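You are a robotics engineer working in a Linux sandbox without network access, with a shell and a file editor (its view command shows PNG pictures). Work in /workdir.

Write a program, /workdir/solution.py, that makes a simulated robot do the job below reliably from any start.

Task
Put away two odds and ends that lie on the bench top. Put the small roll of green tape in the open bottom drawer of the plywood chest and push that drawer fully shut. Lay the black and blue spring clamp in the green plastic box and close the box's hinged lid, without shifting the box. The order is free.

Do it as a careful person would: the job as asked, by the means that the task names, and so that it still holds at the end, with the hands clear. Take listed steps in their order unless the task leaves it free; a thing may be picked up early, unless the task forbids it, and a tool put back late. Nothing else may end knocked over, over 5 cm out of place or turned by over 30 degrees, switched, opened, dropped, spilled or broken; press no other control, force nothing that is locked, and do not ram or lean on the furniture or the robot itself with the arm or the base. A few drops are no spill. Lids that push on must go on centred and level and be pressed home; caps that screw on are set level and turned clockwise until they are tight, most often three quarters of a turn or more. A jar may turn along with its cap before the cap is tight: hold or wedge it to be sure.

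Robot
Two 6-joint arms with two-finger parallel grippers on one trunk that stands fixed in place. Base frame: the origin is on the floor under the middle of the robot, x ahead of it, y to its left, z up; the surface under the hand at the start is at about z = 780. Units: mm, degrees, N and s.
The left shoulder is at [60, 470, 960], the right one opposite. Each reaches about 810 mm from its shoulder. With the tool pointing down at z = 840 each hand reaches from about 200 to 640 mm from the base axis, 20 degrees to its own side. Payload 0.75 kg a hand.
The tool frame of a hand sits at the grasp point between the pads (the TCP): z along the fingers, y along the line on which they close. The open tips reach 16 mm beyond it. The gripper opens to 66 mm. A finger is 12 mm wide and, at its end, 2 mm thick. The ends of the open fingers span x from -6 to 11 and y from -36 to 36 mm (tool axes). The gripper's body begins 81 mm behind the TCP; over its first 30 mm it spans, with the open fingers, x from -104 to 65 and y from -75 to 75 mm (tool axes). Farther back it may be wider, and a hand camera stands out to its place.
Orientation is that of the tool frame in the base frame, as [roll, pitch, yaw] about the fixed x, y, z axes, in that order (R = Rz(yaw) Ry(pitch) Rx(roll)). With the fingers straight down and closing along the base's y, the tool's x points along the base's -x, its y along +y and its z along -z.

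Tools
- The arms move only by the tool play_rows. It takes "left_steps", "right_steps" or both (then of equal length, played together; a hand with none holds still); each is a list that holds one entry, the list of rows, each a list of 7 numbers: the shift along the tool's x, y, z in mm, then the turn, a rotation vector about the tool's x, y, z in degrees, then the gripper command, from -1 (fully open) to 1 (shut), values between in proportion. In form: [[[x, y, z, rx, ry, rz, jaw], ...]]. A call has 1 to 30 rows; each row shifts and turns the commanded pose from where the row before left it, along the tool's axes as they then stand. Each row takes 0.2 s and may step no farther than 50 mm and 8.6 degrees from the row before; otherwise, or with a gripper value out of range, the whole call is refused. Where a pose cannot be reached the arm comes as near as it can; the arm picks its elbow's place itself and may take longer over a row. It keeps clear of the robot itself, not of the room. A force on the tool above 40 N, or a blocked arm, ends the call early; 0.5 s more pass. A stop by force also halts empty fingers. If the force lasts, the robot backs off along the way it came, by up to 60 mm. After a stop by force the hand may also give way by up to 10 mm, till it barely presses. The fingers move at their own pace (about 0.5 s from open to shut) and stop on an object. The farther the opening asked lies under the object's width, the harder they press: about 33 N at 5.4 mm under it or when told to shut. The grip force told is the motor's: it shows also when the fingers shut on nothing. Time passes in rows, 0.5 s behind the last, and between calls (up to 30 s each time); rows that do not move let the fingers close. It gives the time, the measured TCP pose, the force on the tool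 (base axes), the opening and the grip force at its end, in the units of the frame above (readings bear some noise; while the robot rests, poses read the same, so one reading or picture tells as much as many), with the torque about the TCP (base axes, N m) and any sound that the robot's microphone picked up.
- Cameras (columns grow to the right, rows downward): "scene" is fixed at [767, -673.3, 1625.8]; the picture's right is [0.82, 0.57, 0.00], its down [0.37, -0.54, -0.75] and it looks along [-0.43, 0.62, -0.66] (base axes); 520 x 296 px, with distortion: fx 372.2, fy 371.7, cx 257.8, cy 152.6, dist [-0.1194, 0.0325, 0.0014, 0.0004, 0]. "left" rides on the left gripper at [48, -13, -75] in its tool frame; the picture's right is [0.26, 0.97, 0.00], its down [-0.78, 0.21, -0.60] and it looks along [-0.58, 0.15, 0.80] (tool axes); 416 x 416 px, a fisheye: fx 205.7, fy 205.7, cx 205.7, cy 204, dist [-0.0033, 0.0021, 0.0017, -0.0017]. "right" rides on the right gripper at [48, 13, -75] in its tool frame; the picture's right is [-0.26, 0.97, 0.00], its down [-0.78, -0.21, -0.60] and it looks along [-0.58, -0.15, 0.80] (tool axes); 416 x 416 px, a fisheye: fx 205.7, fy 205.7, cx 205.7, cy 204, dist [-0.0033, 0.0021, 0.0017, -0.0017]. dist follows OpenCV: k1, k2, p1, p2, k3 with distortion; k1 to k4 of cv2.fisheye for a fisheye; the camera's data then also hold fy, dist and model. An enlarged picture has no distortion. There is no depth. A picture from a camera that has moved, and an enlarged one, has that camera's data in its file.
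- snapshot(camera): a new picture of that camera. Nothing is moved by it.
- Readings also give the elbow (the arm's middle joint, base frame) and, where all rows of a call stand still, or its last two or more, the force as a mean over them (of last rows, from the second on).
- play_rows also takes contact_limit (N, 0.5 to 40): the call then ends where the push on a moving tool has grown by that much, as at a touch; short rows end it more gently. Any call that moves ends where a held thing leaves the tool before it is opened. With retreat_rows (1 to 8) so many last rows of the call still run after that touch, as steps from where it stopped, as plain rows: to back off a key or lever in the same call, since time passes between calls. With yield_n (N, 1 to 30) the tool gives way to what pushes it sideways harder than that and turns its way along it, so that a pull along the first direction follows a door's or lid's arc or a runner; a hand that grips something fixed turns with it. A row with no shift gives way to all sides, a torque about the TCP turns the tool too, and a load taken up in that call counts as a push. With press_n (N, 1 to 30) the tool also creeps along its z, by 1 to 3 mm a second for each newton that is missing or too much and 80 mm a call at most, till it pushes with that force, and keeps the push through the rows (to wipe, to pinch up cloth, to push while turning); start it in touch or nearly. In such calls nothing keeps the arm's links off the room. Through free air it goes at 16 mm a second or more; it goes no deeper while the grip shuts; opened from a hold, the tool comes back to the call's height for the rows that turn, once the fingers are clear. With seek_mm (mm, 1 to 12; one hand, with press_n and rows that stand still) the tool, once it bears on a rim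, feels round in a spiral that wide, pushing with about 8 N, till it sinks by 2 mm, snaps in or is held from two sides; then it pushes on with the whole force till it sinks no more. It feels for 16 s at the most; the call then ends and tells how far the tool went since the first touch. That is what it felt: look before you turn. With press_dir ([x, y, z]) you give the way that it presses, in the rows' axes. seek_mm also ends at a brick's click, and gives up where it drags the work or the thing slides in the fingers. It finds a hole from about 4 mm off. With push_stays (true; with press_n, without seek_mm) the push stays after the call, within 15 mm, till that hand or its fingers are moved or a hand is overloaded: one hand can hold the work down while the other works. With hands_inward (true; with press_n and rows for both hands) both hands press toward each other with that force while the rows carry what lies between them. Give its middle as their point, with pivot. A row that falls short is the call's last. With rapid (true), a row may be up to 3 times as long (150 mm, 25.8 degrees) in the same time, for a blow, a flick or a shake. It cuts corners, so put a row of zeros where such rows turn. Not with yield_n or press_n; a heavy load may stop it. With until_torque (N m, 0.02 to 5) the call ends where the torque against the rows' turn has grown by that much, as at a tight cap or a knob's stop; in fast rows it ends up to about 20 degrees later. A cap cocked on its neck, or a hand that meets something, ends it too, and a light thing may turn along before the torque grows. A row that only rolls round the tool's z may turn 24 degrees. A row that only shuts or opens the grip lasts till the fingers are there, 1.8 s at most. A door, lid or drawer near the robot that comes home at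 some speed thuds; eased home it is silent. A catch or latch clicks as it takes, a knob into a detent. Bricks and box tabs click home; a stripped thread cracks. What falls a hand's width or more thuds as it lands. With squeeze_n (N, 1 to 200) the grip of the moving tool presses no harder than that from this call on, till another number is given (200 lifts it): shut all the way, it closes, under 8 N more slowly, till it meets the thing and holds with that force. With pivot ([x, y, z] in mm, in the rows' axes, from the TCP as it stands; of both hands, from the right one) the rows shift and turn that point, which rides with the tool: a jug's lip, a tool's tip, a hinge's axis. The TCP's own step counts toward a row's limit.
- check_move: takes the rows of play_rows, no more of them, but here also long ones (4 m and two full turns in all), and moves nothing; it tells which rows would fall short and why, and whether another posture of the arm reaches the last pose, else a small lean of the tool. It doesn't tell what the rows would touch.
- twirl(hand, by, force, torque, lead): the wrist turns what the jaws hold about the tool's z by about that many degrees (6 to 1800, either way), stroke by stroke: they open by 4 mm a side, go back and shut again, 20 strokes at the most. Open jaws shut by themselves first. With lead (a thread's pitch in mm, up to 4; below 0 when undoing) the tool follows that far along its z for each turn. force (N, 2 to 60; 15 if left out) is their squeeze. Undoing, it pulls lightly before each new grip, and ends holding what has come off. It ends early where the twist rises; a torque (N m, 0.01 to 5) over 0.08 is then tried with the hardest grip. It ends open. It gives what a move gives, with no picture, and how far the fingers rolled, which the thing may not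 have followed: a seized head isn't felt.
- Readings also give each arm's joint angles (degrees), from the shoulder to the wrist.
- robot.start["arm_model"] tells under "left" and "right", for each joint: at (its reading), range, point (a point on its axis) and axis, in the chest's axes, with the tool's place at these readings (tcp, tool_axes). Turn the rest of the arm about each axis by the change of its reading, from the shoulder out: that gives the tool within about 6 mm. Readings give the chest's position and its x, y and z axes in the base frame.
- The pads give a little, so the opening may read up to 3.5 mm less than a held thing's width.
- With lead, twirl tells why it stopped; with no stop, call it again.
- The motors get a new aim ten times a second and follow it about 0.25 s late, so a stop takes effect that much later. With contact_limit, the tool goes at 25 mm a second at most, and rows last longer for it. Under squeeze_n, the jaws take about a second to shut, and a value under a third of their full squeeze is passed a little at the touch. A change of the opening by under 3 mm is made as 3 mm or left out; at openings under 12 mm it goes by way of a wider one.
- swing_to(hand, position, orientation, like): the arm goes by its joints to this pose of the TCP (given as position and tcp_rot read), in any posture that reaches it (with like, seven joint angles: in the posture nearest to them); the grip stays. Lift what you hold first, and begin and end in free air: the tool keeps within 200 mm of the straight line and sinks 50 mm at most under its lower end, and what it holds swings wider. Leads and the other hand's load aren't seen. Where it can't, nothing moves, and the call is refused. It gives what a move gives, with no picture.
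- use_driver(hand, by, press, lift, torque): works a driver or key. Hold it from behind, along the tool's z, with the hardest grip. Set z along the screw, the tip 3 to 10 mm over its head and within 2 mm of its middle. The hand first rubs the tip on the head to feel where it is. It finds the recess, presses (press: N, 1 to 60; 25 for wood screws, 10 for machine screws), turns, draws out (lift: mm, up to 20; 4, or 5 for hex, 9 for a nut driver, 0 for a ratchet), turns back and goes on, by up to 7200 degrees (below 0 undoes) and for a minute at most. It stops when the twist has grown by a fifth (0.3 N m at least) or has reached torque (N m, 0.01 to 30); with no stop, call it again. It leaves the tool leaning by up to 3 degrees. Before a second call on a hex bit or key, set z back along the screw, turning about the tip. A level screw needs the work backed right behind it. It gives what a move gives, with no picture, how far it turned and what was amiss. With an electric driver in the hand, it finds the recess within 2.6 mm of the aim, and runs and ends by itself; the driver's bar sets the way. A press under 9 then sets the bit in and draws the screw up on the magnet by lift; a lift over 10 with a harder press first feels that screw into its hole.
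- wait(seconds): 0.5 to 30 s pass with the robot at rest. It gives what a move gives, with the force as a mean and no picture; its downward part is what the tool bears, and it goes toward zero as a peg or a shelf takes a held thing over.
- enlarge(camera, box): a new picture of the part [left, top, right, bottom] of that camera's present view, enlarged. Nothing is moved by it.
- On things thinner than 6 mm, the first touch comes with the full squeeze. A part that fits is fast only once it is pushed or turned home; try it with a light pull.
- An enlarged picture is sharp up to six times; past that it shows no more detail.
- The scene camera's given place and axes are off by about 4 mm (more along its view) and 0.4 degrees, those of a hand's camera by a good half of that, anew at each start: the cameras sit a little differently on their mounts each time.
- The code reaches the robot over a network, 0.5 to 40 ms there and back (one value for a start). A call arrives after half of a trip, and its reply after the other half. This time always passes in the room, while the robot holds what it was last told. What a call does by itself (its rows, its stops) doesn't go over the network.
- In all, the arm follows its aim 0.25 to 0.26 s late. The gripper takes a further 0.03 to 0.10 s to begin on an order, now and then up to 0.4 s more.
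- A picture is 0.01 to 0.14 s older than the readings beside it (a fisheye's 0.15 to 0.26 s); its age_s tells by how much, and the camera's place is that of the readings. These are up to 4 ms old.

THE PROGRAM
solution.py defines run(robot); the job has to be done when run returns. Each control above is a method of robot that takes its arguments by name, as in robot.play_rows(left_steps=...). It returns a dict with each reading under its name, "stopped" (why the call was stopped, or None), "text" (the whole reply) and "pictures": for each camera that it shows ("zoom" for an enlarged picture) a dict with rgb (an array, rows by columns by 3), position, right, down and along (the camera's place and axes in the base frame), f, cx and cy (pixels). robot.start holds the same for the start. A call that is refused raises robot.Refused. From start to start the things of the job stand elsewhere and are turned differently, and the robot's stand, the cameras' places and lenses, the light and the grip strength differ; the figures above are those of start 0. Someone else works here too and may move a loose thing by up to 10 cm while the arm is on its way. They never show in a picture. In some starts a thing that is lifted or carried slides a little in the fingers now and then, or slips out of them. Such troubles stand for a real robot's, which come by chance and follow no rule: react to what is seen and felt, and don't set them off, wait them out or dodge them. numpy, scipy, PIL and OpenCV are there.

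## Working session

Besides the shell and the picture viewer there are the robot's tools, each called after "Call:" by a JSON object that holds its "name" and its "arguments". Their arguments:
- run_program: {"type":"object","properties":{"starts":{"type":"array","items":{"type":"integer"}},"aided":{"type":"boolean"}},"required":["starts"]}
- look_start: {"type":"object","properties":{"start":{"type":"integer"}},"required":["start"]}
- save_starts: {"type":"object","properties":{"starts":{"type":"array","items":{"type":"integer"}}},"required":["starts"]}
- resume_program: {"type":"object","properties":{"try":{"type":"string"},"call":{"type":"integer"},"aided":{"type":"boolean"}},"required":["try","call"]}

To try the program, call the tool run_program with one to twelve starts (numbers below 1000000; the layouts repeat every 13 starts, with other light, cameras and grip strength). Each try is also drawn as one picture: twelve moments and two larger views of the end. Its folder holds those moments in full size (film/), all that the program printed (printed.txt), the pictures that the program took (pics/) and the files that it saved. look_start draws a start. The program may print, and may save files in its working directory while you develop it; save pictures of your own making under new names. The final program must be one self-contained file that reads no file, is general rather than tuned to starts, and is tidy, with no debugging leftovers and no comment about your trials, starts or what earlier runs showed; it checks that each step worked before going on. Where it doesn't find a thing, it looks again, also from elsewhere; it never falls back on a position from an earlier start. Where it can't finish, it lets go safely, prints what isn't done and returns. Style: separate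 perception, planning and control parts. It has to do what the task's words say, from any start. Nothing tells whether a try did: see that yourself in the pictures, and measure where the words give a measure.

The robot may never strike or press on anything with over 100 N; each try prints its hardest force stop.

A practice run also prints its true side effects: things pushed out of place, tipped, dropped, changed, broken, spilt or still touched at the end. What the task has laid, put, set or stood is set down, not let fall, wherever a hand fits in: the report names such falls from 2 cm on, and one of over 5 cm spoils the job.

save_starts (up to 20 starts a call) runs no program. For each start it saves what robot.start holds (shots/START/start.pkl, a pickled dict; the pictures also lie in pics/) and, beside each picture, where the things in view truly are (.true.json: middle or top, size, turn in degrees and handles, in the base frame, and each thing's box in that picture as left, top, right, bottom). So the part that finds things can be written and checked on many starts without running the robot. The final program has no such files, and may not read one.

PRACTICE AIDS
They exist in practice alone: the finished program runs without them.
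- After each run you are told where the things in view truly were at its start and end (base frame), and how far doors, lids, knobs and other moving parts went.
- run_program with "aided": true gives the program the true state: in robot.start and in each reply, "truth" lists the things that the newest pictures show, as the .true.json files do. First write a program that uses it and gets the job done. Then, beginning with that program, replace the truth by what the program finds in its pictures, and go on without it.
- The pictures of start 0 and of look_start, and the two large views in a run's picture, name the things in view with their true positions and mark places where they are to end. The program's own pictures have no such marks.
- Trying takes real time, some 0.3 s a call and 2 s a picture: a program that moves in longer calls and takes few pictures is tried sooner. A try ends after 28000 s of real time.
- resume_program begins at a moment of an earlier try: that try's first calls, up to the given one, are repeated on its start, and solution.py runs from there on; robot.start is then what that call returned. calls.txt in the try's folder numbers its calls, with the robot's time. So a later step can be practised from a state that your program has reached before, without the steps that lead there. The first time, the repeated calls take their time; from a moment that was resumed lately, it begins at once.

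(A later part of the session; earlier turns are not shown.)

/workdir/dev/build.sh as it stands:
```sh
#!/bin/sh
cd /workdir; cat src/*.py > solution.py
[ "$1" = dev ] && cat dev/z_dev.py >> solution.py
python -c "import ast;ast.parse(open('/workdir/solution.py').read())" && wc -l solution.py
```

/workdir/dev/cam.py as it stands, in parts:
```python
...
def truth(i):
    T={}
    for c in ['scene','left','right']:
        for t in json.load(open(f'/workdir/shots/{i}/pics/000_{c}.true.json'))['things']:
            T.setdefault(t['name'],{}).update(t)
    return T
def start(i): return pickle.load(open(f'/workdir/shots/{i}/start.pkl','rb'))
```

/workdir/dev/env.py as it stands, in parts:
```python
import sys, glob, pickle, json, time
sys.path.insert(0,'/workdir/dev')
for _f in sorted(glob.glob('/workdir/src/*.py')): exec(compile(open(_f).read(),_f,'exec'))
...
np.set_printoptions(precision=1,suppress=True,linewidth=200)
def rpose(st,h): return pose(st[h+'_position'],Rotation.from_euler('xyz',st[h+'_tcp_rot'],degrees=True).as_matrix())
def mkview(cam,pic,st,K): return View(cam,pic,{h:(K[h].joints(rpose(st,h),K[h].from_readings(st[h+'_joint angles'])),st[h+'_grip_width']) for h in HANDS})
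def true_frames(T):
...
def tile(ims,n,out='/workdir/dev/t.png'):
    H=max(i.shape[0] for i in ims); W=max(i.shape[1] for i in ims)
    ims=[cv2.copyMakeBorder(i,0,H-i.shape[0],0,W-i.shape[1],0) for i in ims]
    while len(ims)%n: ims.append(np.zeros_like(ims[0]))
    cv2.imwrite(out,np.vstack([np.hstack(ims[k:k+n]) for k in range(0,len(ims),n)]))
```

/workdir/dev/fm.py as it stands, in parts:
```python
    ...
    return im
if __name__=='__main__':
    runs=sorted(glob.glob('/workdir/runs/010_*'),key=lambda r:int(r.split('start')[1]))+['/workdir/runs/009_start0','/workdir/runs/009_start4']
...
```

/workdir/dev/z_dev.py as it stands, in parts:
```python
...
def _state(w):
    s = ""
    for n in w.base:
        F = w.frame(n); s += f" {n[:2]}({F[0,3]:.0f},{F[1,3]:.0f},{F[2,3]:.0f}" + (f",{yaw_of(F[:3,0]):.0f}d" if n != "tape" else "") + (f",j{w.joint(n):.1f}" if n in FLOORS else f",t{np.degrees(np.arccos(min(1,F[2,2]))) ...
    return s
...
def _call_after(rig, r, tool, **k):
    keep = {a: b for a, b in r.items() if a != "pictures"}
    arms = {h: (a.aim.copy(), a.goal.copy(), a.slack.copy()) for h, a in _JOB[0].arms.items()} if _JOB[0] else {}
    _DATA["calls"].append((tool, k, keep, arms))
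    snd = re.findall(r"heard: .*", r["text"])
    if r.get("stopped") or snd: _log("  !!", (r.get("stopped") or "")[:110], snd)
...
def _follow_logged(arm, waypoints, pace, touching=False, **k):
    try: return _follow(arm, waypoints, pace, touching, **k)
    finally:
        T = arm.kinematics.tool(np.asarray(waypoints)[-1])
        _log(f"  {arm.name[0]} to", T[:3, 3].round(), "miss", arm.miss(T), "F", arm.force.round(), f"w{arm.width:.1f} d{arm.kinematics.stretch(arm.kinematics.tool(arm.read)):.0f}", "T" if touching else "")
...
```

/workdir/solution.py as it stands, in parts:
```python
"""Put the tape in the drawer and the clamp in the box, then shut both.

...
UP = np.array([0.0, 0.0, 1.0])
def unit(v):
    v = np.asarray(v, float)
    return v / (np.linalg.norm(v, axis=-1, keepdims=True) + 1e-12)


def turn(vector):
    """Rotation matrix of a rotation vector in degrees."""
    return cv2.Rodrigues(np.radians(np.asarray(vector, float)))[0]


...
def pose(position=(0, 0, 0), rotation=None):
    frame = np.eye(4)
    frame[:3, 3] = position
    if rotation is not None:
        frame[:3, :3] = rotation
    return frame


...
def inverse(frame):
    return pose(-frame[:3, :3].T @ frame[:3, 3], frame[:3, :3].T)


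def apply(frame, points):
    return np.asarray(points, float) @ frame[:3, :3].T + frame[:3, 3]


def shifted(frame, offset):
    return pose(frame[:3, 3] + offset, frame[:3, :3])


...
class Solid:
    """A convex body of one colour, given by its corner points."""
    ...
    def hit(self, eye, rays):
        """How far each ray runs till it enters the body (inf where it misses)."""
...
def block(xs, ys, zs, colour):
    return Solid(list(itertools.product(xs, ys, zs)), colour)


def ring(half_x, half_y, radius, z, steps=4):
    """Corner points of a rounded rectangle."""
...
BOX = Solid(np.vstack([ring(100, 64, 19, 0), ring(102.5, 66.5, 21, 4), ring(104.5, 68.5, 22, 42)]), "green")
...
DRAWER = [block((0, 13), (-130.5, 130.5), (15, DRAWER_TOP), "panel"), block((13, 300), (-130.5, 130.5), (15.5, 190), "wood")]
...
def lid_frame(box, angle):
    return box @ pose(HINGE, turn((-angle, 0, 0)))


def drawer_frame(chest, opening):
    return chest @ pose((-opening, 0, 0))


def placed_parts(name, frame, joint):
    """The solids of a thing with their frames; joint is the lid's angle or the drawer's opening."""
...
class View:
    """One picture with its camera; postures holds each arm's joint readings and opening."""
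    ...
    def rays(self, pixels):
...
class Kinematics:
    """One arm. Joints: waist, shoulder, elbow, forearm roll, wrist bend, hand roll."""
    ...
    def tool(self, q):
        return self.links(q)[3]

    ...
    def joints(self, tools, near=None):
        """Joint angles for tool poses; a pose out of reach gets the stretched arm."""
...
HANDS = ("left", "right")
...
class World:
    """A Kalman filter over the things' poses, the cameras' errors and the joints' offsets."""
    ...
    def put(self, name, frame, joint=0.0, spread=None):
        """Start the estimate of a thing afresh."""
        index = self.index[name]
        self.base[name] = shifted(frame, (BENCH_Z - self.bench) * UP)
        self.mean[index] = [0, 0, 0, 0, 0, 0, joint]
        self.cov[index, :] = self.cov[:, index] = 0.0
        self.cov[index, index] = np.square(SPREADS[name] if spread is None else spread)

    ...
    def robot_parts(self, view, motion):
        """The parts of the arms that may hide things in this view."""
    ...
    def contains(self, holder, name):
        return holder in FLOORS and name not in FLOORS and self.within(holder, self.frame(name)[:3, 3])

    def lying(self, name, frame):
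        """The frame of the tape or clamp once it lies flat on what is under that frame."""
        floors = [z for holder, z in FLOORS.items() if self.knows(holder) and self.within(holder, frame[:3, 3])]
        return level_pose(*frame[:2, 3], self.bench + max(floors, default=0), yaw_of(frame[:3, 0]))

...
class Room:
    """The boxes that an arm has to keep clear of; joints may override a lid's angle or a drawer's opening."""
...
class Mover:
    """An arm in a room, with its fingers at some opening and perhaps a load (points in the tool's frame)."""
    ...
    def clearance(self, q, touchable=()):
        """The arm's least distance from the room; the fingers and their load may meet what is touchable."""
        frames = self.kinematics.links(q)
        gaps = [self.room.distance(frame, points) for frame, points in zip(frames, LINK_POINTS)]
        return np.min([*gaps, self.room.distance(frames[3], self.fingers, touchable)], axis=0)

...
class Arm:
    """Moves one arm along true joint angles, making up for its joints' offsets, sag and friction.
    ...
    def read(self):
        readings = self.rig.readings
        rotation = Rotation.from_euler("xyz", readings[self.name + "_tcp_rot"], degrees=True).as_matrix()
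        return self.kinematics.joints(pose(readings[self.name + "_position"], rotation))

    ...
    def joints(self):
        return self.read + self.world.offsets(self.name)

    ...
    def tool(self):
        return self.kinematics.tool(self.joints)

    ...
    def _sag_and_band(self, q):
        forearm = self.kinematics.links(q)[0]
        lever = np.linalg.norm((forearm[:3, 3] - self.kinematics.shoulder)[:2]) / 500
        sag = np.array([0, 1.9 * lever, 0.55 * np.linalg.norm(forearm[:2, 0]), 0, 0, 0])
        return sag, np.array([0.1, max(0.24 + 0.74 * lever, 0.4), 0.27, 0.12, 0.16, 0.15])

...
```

```bash
cd /workdir; sed -i 's/\* (F\[2,2\] < .9999))/* bool(F[2,2] < .9999))/' dev/z_dev.py; dev/build.sh dev; cat > dev/mock.py <<'E'
"""Kinematic mock with flat-shaded rendering of the models: smoke test of solution.py's logic. usage: mock.py start [fault]"""
import sys,os,pickle,copy,time,numpy as np,cv2
sys.path.insert(0,'/workdir/dev'); from cam import truth,start
import env as E
from env import pose,apply,inverse,turn,Rotation,HANDS,unit,shifted,UP
COL={'green':(60,150,70),'cream':(220,210,170),'blue':(60,90,200),'dark':(40,40,42),'wood':(190,130,60),'panel':(190,195,205),None:(140,133,122)}
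class Robot:
    class Refused(Exception): pass
    def __init__(s,i,faults):
        st=start(i); s.K={h:E.Kinematics(st,h) for h in HANDS}; s.faults=faults; s.rng=np.random.default_rng(i+int(os.environ.get('SEED',0))*100)
        s.T={n:list(v) for n,v in E.true_frames(truth(i)).items()}; s.r={k:v for k,v in st.items() if k!='pictures'}
        s.q={h:s.K[h].joints(E.rpose(st,h)) for h in HANDS}; s.w={h:66. for h in HANDS}; s.cmd={}; s.held=None; s.pics=st['pictures']; s.worst={}; s.clicked=False
        s.mount={h:inverse(E.rpose(st,h))@pose(st['pictures'][h]['position'],np.array([st['pictures'][h][k] for k in('right','down','along')]).T) for h in HANDS}
        for h in HANDS: s.hold(h)
        s.start=dict(s.r,pictures={c:s.pic(c) for c in('scene',*HANDS)})
    def sag(s,h,q): return E.Arm._sag_and_band(type('A',(),{'kinematics':s.K[h]}),q)
    def hold(s,h): s.cmd[h]=s.K[h].tool(s.q[h]-s.sag(h,s.q[h])[0])
    def pic(s,c,box=None):
        p={k:v for k,v in s.pics[c].items() if k!='rgb'}; H,W=s.pics[c]['rgb'].shape[:2]
        if c!='scene': F=s.K[c].tool(s.q[c])@s.mount[c]; p.update(position=F[:3,3],right=F[:3,0],down=F[:3,1],along=F[:3,2])
        if box is not None:
            k=416/max(box[2]-box[0],box[3]-box[1]); W,H=int((box[2]-box[0])*k),int((box[3]-box[1])*k); p.pop('dist'); p.pop('model'); p.pop('fy')
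            p.update(f=p['f']*k,cx=(p['cx']-box[0])*k,cy=(p['cy']-box[1])*k)
        v=E.View(c,dict(p,rgb=np.zeros((H,W,3))),{h:(s.q[h],s.w[h]) for h in HANDS}); px=np.stack(np.meshgrid(np.arange(W),np.arange(H)),-1).reshape(-1,2); rays=v.rays(px)
        parts=E.World(s.K).robot_parts(v,np.eye(4))
        for n,(F,j) in s.T.items():
            if n in s.faults.get('hide',()): continue
            if n=='chest':
                Dr=E.drawer_frame(F,j); parts+=[(E.DRAWER[0],Dr)]+[(E.block(*b,'wood'),Dr) for b in(((13,26),(-130,130),(15,190)),((13,300),(-130,130),(15,26)),((13,300),(-130,-117),(15,190)),((13,300),(117,130),(15,190)))]+[(c_,F) for c_ in E.CARCASS]
            elif n=='box': parts+=[(E.LID,E.lid_frame(F,j)),(E.Solid(np.vstack([E.ring(100,64,19,0),E.ring(102,66,21,4)]),'green'),F)]; 
            else: parts+=E.placed_parts(n,F,j)
        d=np.full(len(rays),np.inf); im=np.tile(np.array(COL[None],float),(len(rays),1))
        F=s.T['box'][0]; t=E.BOX.hit(apply(inverse(F),v.eye),rays@F[:3,:3]); im[t<np.inf]=COL['green']; d[t<np.inf]=t[t<np.inf]+200
        for so,F in parts:
            C=apply(F,so.corners); m=C.mean(0); R=np.linalg.norm(C-m,axis=1).max(); D=np.linalg.norm(m-v.eye)
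            i=np.flatnonzero(rays@unit(m-v.eye)>np.sqrt(1-(R/D)**2)) if D>R else np.arange(len(rays))
            t=so.hit(apply(inverse(F),v.eye),rays[i]@F[:3,:3]); k=t<d[i]; d[i[k]]=t[k]; im[i[k]]=COL[so.colour]
        p['rgb']=np.clip(cv2.GaussianBlur(im.reshape(H,W,3),(0,0),.7)+s.rng.normal(0,2,(H,W,3)),0,255).astype(np.uint8); return p
    def reply(s,stopped=None,text='',**k):
        for h in HANDS:
            T=s.K[h].tool(s.q[h]); s.r.update({h+'_position':T[:3,3],h+'_tcp_rot':Rotation.from_matrix(T[:3,:3]).as_euler('xyz',degrees=True),h+'_grip_width':s.w[h]})
        return dict(s.r,stopped=stopped,text=text,**k)
    def snapshot(s,camera): return s.reply(pictures={camera:s.pic(camera)})
    def enlarge(s,camera,box): return s.reply(pictures={'zoom':s.pic(camera,box)})
    def world(s):
        w=E.World(s.K)
        for n,(F,j) in s.T.items(): w.put(n,F,j)
        return w
    def drop(s):
        n=s.held[1]; s.T[n][0]=s.world().lying(n,s.T[n][0]); s.held=None
    def play_rows(s,left_steps=None,right_steps=None,contact_limit=None):
        h='left' if left_steps else 'right'; text=''
        for row in (left_steps or right_steps)[0]:
            assert np.linalg.norm(row[:3])<=50 and np.linalg.norm(row[3:6])<=8.6 and abs(row[6])<=1
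            s.r['time']+=.2; s.cmd[h]=s.cmd[h]@pose(row[:3],turn(row[3:6])); c=s.K[h].joints(s.cmd[h]); sag,band=s.sag(h,c+s.sag(h,c)[0]); s.q[h]=np.clip(s.q[h],c+sag-band,c+sag+band)
            T=s.K[h].tool(s.q[h]); want=(1-row[6])*33; tip=apply(T,E.TIP)
            if s.held and s.held[0]==h:
                s.T[s.held[1]][0]=T@s.held[2]
                if want>0: s.drop(); s.w[h]=want
                elif s.rng.random()<s.faults.get('slip',0): s.drop(); s.w[h]=0; s.hold(h); return s.reply('the held thing left the tool')
            else:
                if want==0 and s.w[h]>0:
                    for n,wd,pt in(('tape',13.3,None),('clamp',53,(22,0,12))):
                        l=apply(inverse(s.T[n][0]),tip)
                        if (abs(np.hypot(*l[:2])-23)<10 if n=='tape' else np.linalg.norm((l-pt)[:2])<16) and l[2]<16 and n not in s.faults.get('stuck',()): s.held=(h,n,inverse(T)@s.T[n][0]); want=wd
                s.w[h]=want
                for n in('tape','clamp','box'):
                    if s.faults.get('move')==n and np.linalg.norm(tip-s.T[n][0][:3,3])<220: s.faults.pop('move'); s.T[n][0]=shifted(s.T[n][0],s.faults.get('by',(-40,-30,0)))
            if s.w[h]==0:
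                F,j=s.T['chest']; l=apply(inverse(F),tip)
                if abs(l[1])<130 and 15<l[2]<203 and -j<l[0]<-j+25:
                    new=max(-l[0],s.faults.get('jam',0)); 
                    if s.world().contains('chest','tape'): s.T['tape'][0]=shifted(s.T['tape'][0],(j-new)*F[:3,0])
                    s.T['chest'][1]=new
                    if -l[0]<new-1: s.q[h]=s.K[h].joints(shifted(T,(-l[0]-new)*F[:3,0])); s.hold(h); return s.reply('contact')
                F,j=s.T['box']; l=apply(inverse(E.lid_frame(F,j)),tip)
                if abs(l[0])<100 and -140<l[1]<-60 and 10<l[2]<27:
                    j-=np.degrees((27-l[2])/116); s.T['box'][1]=j if j>60 else 2.6 if j>0 or s.faults.get('noclick') else 0
                    if s.T['box'][1]==0 and not s.clicked: s.clicked=True; text='heard: click'
                    if j<0: s.q[h]=s.K[h].joints(shifted(T,(27-l[2])*UP))
            if contact_limit and tip[2]<785: s.hold(h); return s.reply('contact')
            w=s.world(); R=E.Room(w,without=s.held[1] if s.held else None); g=float(E.Mover(s.K[h],R,s.w[h],None).clearance(s.q[h],('floor','item','lid','face') ))
            if g<s.worst.get('gap',(99,))[0]: s.worst['gap']=(round(g),h,round(s.r['time']))
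        return s.reply(text=text)
if __name__=='__main__':
    os.makedirs(f'/tmp/mock{os.getpid()}',exist_ok=True); os.chdir(f'/tmp/mock{os.getpid()}')
    for i in map(int,sys.argv[1].split(',')):
        ns={}; exec(compile(open('/workdir/solution.py').read(),'solution.py','exec'),ns); r=Robot(i,eval(sys.argv[2]) if sys.argv[2:] else {}); t=time.time(); ns['run'](r); w=r.world()
        print(i,'tape in',w.contains('chest','tape'),'drawer %.0f'%r.T['chest'][1],'clamp in',w.contains('box','clamp'),'lid %.0f'%r.T['box'][1],r.worst,'%.0fs'%(time.time()-t),os.getcwd())
E
cd dev; export OMP_NUM_THREADS=1; timeout 500 python mock.py 9 & timeout 500 python mock.py 3; wait
```

```text
2097 solution.py
9 tape in True drawer 0 clamp in True lid 0 {'gap': (12, 'left', 24)} 22s /tmp/mock3310
3 tape in True drawer 0 clamp in True lid 0 {'gap': (10, 'right', 140)} 59s /tmp/mock3311solution.py:919: RankWarning: Polyfit may be poorly conditioned
  paleness = np.polyval(np.polyfit(shade[wood], depth[wood], 1), shade) - depth
solution.py:919: RankWarning: Polyfit may be poorly conditioned
  paleness = np.polyval(np.polyfit(shade[wood], depth[wood], 1), shade) - depth
solution.py:919: RankWarning: Polyfit may be poorly conditioned
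  paleness = np.polyval(np.polyfit(shade[wood], depth[wood], 1), shade) - depth
solution.py:919: RankWarning: Polyfit may be poorly conditioned
  paleness = np.polyval(np.polyfit(shade[wood], depth[wood], 1), shade) - depth
solution.py:919: RankWarning: Polyfit may be poorly conditioned
  paleness = np.polyval(np.polyfit(shade[wood], depth[wood], 1), shade) - depth
```

```bash
cd /workdir; cd dev; export OMP_NUM_THREADS=1 PYTHONWARNINGS=ignore; (for f in "{'hide':['tape']}" "{'jam':20,'noclick':1}" "{'stuck':['clamp'],'move':'box'}" "{'slip':.02}"; do echo "$f"; timeout 900 python mock.py 5 "$f"; done > /tmp/faults.txt 2>&1 &) ; sleep 1
```

```text
(no output)
```

Call:
{"name": "run_program", "arguments": {"starts": [9,4,10,7]}}

```text
start 9: the program ran to its end; ended at 174 s after 67 calls; force stops 0; side effects: none; picture: runs/012_start9/film.png
truly, at the start (base frame, mm): spare insulating tape middle [450.0, 294.0, 789.0], turned 97.0 degrees; odds and ends drawer middle [659.0, 100.0, 874.0], slid to 260.0 (shut 0.0, open 285.0); spring clamp middle [342.0, 304.0, 792.0], turned 90.0 degrees; green box top [375.0, -5.0, 784.0], turned 134.0 degrees; plastic box lid middle [294.0, -82.0, 890.0], turned to 105.0 degrees (shut 0.0, open 105.0); lid middle [535.0, -575.0, 990.0], turned -70.0 degrees; water bottle middle [535.0, -575.0, 886.0], turned -70.0 degrees; cut-off axle rod middle [505.0, -400.0, 786.0], turned -87.0 degrees; plastic box middle [375.0, -5.0, 801.0], turned 134.0 degrees
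truly, at the end (base frame, mm): odds and ends drawer middle [919.0, 100.0, 874.0], slid to -0.0 (shut 0.0, open 285.0); green box top [374.0, -5.0, 784.0], turned 134.0 degrees; plastic box lid middle [376.0, -3.0, 847.0], turned to -0.0 degrees (shut 0.0, open 105.0); lid middle [535.0, -575.0, 990.0], turned -70.0 degrees; water bottle middle [535.0, -575.0, 886.0], turned -70.0 degrees; 5 mm twist drill bit middle [575.0, 430.0, 833.0], turned -145.0 degrees; cut-off axle rod middle [505.0, -400.0, 786.0], turned -87.0 degrees; drill stand middle [575.0, 400.0, 800.0], turned -90.0 degrees; flat steel bar middle [535.0, 600.0, 782.0], turned -85.0 degrees; cut-off bolt middle [549.0, -398.0, 785.0], turned -70.0 degrees
truly, parts that move: odds and ends drawer slides from 0 (shut) to 285 (open) mm: 260 at the start, -0 to 260 on the way, -0 at the end; plastic box lid turns from 0 (shut) to 105 (open) degrees: 105 at the start, -0 to 105 on the way, -0 at the end; drill drawer slides from 0 (shut) to 285 (open) mm: 0 at the start, 0 to 0 on the way, 0 at the end; hand tool drawer slides from 0 (shut) to 285 (open) mm: 0 at the start, 0 to 0 on the way, 0 at the end; caliper slider slides from 0 (shut) to 140 (open) mm: 0 at the start, 0 to 0 on the way, 0 at the end; parts scale tare button slides from 0 (shut) to 2 (open) mm: -0 at the start, -0 to -0 on the way, -0 at the end

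start 4: the program ran to its end; ended at 184 s after 78 calls; force stops 0; side effects: none; picture: runs/012_start4/film.png
truly, at the start (base frame, mm): spare insulating tape middle [299.0, 347.0, 789.0], turned -110.0 degrees; odds and ends drawer middle [659.0, 150.0, 874.0], slid to 260.0 (shut 0.0, open 285.0); spring clamp middle [398.0, 206.0, 792.0], turned 76.0 degrees; green box top [373.0, -91.0, 784.0], turned 153.0 degrees; plastic box lid middle [323.0, -191.0, 890.0], turned to 105.0 degrees (shut 0.0, open 105.0); plastic box middle [373.0, -91.0, 801.0], turned 153.0 degrees
truly, at the end (base frame, mm): odds and ends drawer middle [919.0, 150.0, 874.0], slid to -0.0 (shut 0.0, open 285.0); spring clamp middle [365.0, -115.0, 796.0], turned 152.0 degrees; green box top [371.0, -94.0, 784.0], turned 153.0 degrees; plastic box lid middle [373.0, -92.0, 847.0], turned to -0.0 degrees (shut 0.0, open 105.0); lid middle [535.0, -525.0, 990.0], turned -70.0 degrees; water bottle middle [535.0, -525.0, 886.0], turned -70.0 degrees; cut-off axle rod middle [505.0, -350.0, 786.0], turned -87.0 degrees; drill stand middle [575.0, 450.0, 800.0], turned -90.0 degrees; cut-off bolt middle [549.0, -348.0, 785.0], turned -70.0 degrees
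truly, parts that move: odds and ends drawer slides from 0 (shut) to 285 (open) mm: 260 at the start, -0 to 260 on the way, -0 at the end; plastic box lid turns from 0 (shut) to 105 (open) degrees: 105 at the start, -0 to 105 on the way, -0 at the end; drill drawer slides from 0 (shut) to 285 (open) mm: 0 at the start, 0 to 0 on the way, 0 at the end; caliper slider slides from 0 (shut) to 140 (open) mm: 0 at the start, 0 to 0 on the way, 0 at the end; hand tool drawer slides from 0 (shut) to 285 (open) mm: 0 at the start, 0 to 0 on the way, 0 at the end
['the left arm was stopped (stopped in row 7 (left hand): the ', "the clamp isn't in the hand", 'the clamp has slid in the fingers']

start 10: the program ran to its end; ended at 164 s after 68 calls; force stops 0; side effects: none; picture: runs/012_start10/film.png
truly, at the start (base frame, mm): spare insulating tape middle [288.0, 370.0, 789.0], turned 167.0 degrees; odds and ends drawer middle [659.0, 150.0, 874.0], slid to 260.0 (shut 0.0, open 285.0); spring clamp middle [427.0, 259.0, 792.0], turned -69.0 degrees; green box top [410.0, -7.0, 784.0], turned 97.0 degrees; plastic box lid middle [299.0, -20.0, 890.0], turned to 105.0 degrees (shut 0.0, open 105.0); lid middle [535.0, -525.0, 990.0], turned -70.0 degrees; water bottle middle [535.0, -525.0, 886.0], turned -70.0 degrees; cut-off axle rod middle [505.0, -350.0, 786.0], turned -87.0 degrees
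truly, at the end (base frame, mm): odds and ends drawer middle [919.0, 150.0, 874.0], slid to -0.0 (shut 0.0, open 285.0); spring clamp middle [384.0, -12.0, 796.0], turned 96.0 degrees; green box top [408.0, -5.0, 784.0], turned 97.0 degrees; plastic box lid middle [410.0, -5.0, 847.0], turned to -0.0 degrees (shut 0.0, open 105.0); lid middle [535.0, -525.0, 990.0], turned -70.0 degrees; water bottle middle [535.0, -525.0, 886.0], turned -70.0 degrees; 5 mm twist drill bit middle [575.0, 480.0, 833.0], turned -145.0 degrees; 4 mm twist drill bit middle [575.0, 510.0, 827.0], turned 90.0 degrees; drill stand middle [575.0, 450.0, 800.0], turned -90.0 degrees; cut-off axle rod middle [505.0, -350.0, 786.0], turned -87.0 degrees
truly, parts that move: odds and ends drawer slides from 0 (shut) to 285 (open) mm: 260 at the start, -0 to 260 on the way, -0 at the end; plastic box lid turns from 0 (shut) to 105 (open) degrees: 105 at the start, -0 to 105 on the way, -0 at the end; drill drawer slides from 0 (shut) to 285 (open) mm: 0 at the start, 0 to 0 on the way, 0 at the end; hand tool drawer slides from 0 (shut) to 285 (open) mm: 0 at the start, 0 to 0 on the way, 0 at the end; caliper slider slides from 0 (shut) to 140 (open) mm: 0 at the start, 0 to 0 on the way, 0 at the end

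start 7: the program ran to its end; ended at 182 s after 67 calls; force stops 0; side effects: none; picture: runs/012_start7/film.png
truly, at the start (base frame, mm): spare insulating tape middle [297.0, 166.0, 789.0], turned 138.0 degrees; odds and ends drawer top [652.0, 150.0, 806.0], turned -90.0 degrees; odds and ends drawer middle [659.0, 150.0, 874.0], slid to 260.0 (shut 0.0, open 285.0); spring clamp middle [373.0, 42.0, 792.0], turned -27.0 degrees; green box top [295.0, -172.0, 784.0], turned -77.0 degrees; plastic box lid middle [404.0, -147.0, 890.0], turned to 105.0 degrees (shut 0.0, open 105.0); plastic box middle [295.0, -172.0, 801.0], turned -77.0 degrees
truly, at the end (base frame, mm): spare insulating tape middle [896.0, 173.0, 815.0], turned -74.0 degrees; odds and ends drawer middle [919.0, 150.0, 874.0], slid to -0.0 (shut 0.0, open 285.0); spring clamp middle [276.0, -176.0, 796.0], turned 103.0 degrees; green box top [296.0, -170.0, 784.0], turned -77.0 degrees; plastic box lid middle [294.0, -171.0, 847.0], turned to -0.0 degrees (shut 0.0, open 105.0); lid middle [535.0, -525.0, 990.0], turned -70.0 degrees; water bottle middle [535.0, -525.0, 886.0], turned -70.0 degrees; cut-off axle rod middle [505.0, -350.0, 786.0], turned -87.0 degrees; drill stand middle [575.0, 450.0, 800.0], turned -90.0 degrees
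truly, parts that move: odds and ends drawer slides from 0 (shut) to 285 (open) mm: 260 at the start, -0 to 260 on the way, -0 at the end; plastic box lid turns from 0 (shut) to 105 (open) degrees: 105 at the start, 0 to 105 on the way, -0 at the end; drill drawer slides from 0 (shut) to 285 (open) mm: 0 at the start, 0 to 0 on the way, 0 at the end; hand tool drawer slides from 0 (shut) to 285 (open) mm: 0 at the start, 0 to 0 on the way, 0 at the end; caliper slider slides from 0 (shut) to 140 (open) mm: 0 at the start, 0 to 0 on the way, 0 at the end; left tool rest slides from 0 (shut) to 14 (open) mm: 0 at the start, 0 to 0 on the way, 0 at the end
['the clamp has slid in the fingers']
```

```bash
cut -c1-330 /tmp/faults.txt; cd /workdir; for s in 9 4; do grep -A40 "PRESS_LID" runs/012_start$s/log.txt | grep -E "press at| T$|click" | cut -c1-120; done
```

```text
{'hide':['tape']}
Not done: the tape isn't in the drawer and the drawer isn't shut (the tape can't be seen).
["the tape can't be seen", "the tape can't be seen", "the tape can't be seen", "the tape can't be seen", "the tape can't be seen", "the tape can't be seen", "the tape can't be seen", "the tape can't be seen", "the tape can't be seen", "the tape can't be seen", "the tape can't be seen", "the tape can't be seen", "the tape can't b
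5 tape in False drawer 260 clamp in True lid 0 {'gap': (10, 'right', 153)} 111s /tmp/mock3332
{'jam':20,'noclick':1}
solution.py:919: RankWarning: Polyfit may be poorly conditioned
  paleness = np.polyval(np.polyfit(shade[wood], depth[wood], 1), shade) - depth
solution.py:919: RankWarning: Polyfit may be poorly conditioned
  paleness = np.polyval(np.polyfit(shade[wood], depth[wood], 1), shade) - depth
solution.py:919: RankWarning: Polyfit may be poorly conditioned
  paleness = np.polyval(np.polyfit(shade[wood], depth[wood], 1), shade) - depth
solution.py:919: RankWarning: Polyfit may be poorly conditioned
  paleness = np.polyval(np.polyfit(shade[wood], depth[wood], 1), shade) - depth
solution.py:919: RankWarning: Polyfit may be poorly conditioned
  paleness = np.polyval(np.polyfit(shade[wood], depth[wood], 1), shade) - depth
Not done: the drawer isn't shut (the left arm was stopped (contact)).
Not done: the box's lid isn't closed (the lid hasn't clicked shut).
['the left arm was stopped (contact)', 'the left arm was stopped (contact)', 'the left arm was stopped (contact)', 'the left arm was stopped (contact)', 'the left arm was stopped (contact)', 'the left arm was stopped (contact)', 'the left arm was stopped (contact)', 'the left arm was stopped (contact)', "the lid hasn't clicked s
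5 tape in True drawer 20 clamp in True lid 3 {'gap': (-14, 'right', 496)} 54s /tmp/mock3380
{'stuck':['clamp'],'move':'box'}
solution.py:919: RankWarning: Polyfit may be poorly conditioned
  paleness = np.polyval(np.polyfit(shade[wood], depth[wood], 1), shade) - depth
solution.py:919: RankWarning: Polyfit may be poorly conditioned
  paleness = np.polyval(np.polyfit(shade[wood], depth[wood], 1), shade) - depth
solution.py:919: RankWarning: Polyfit may be poorly conditioned
  paleness = np.polyval(np.polyfit(shade[wood], depth[wood], 1), shade) - depth
solution.py:919: RankWarning: Polyfit may be poorly conditioned
  paleness = np.polyval(np.polyfit(shade[wood], depth[wood], 1), shade) - depth
solution.py:919: RankWarning: Polyfit may be poorly conditioned
  paleness = np.polyval(np.polyfit(shade[wood], depth[wood], 1), shade) - depth
[57 159s]   l to [398.  29. 873.] miss [ 1.2  1.4 -1. ] F [ 2. -4.  6.] w0.0 d503 T
[57 159s]   press at [399.2  23.7 858.2] F [ 2.  -3.6  6. ]
[58 160s]   press at [398.9  24.  856.7] F [ 1.4 -0.6  5.2]
[59 161s]   press at [398.9  24.1 855.9] F [-4.5  6.5  5.5]
[60 162s]   press at [398.8  24.2 855.7] F [ 3.4 -2.6 11.3]
[61 163s]   press at [399.1  24.5 855.5] F [-0.9  4.5 11. ]
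[62 164s]   press at [399.2  24.5 855.2] F [-1.7  5.5 11.8]
[63 165s]   press at [399.2  24.6 855. ] F [-1.8  6.5 14.1]
[64 166s]   press at [399.2  24.9 853.9] F [-3.1  8.9 14.2]
[65 166s]   !!  ['heard: click']
[65 166s]   press at [399.2  25.5 851.7] F [-2.8 11.1 16.8]
[69 170s]   r to [394. -58. 875.] miss [-0.6 -0.   1.5] F [-3. -4.  3.] w0.0 d502 T
[69 170s]   press at [395.5 -54.9 858.2] F [-3.4 -3.6  3.3]
[70 172s]   press at [395.2 -54.9 857.5] F [ -9.7 -10.8   4.6]
[71 173s]   press at [395.3 -54.8 857.1] F [-7.2 -7.6  6.7]
[72 174s]   press at [395.3 -54.7 856.5] F [ 6.7  8.1 13.2]
[73 174s]   press at [395.3 -54.7 856.3] F [ 5.4  8.7 14.3]
[74 175s]   press at [395.3 -54.7 856.1] F [ 3.8  5.3 16.3]
[75 176s]   press at [395.4 -55.2 856.1] F [-0.4  1.6 16.1]
[76 177s]   !!  ['heard: click']
[76 177s]   press at [394.9 -55.8 852.9] F [-1.6  0.3 14.4]
```

```bash
cd /workdir; ls; wc -l src/*.py; grep -v -i "rankwarn\|polyfit" /tmp/faults.txt | tail -60
```

```text
dev
pics
runs
shots
solution.py
src
start0
   146 src/a_base.py
    91 src/b_models.py
   186 src/c_camera.py
    78 src/e_kin.py
   370 src/f_world.py
    82 src/f_x_floor.py
   187 src/g_room.py
   276 src/h_plan.py
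   179 src/i_control.py
   415 src/j_job.py
  2010 total
{'hide':['tape']}
Not done: the tape isn't in the drawer and the drawer isn't shut (the tape can't be seen).
["the tape can't be seen", "the tape can't be seen", "the tape can't be seen", "the tape can't be seen", "the tape can't be seen", "the tape can't be seen", "the tape can't be seen", "the tape can't be seen", "the tape can't be seen", "the tape can't be seen", "the tape can't be seen", "the tape can't be seen", "the tape can't be seen", "the tape can't be seen", "the tape can't be seen", "the tape can't be seen", "the tape can't be seen", "the tape can't be seen"]
5 tape in False drawer 260 clamp in True lid 0 {'gap': (10, 'right', 153)} 111s /tmp/mock3332
{'jam':20,'noclick':1}
Not done: the drawer isn't shut (the left arm was stopped (contact)).
Not done: the box's lid isn't closed (the lid hasn't clicked shut).
['the left arm was stopped (contact)', 'the left arm was stopped (contact)', 'the left arm was stopped (contact)', 'the left arm was stopped (contact)', 'the left arm was stopped (contact)', 'the left arm was stopped (contact)', 'the left arm was stopped (contact)', 'the left arm was stopped (contact)', "the lid hasn't clicked shut", "the lid hasn't clicked shut", "the lid hasn't clicked shut", "the lid hasn't clicked shut", "the lid hasn't clicked shut", "the lid hasn't clicked shut", "the lid hasn't clicked shut", "the lid hasn't clicked shut", 'the left arm was stopped (contact)', 'the left arm was stopped (contact)', 'the left arm was stopped (contact)', 'the left arm was stopped (contact)', 'the left arm was stopped (contact)', 'the left arm was stopped (contact)', 'the left arm was stopped (contact)', 'the left arm was stopped (contact)', 'the left arm was stopped (contact)', "the lid hasn't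 clicked shut", "the lid hasn't clicked shut", "the lid hasn't clicked shut", "the lid hasn't clicked shut", "the lid hasn't clicked shut", "the lid hasn't clicked shut", "the lid hasn't clicked shut", "the lid hasn't clicked shut", "the lid hasn't clicked shut"]
5 tape in True drawer 20 clamp in True lid 3 {'gap': (-14, 'right', 496)} 54s /tmp/mock3380
{'stuck':['clamp'],'move':'box'}
Not done: the clamp isn't in the box and the box's lid isn't closed (the clamp isn't in the hand).
["the clamp isn't in the hand", "the clamp isn't in the hand", "the clamp isn't in the hand", "the clamp isn't in the hand", "the clamp isn't in the hand", "the clamp isn't in the hand", "the clamp isn't in the hand", "the clamp isn't in the hand", "the clamp isn't in the hand", "the clamp isn't in the hand", "the clamp isn't in the hand", "the clamp isn't in the hand", "the clamp isn't in the hand", "the clamp isn't in the hand", "the clamp isn't in the hand", "the clamp isn't in the hand", "the clamp isn't in the hand", "the clamp isn't in the hand"]
5 tape in True drawer 0 clamp in False lid 105 {'gap': (25, 'left', 29)} 98s /tmp/mock3384
{'slip':.02}
```

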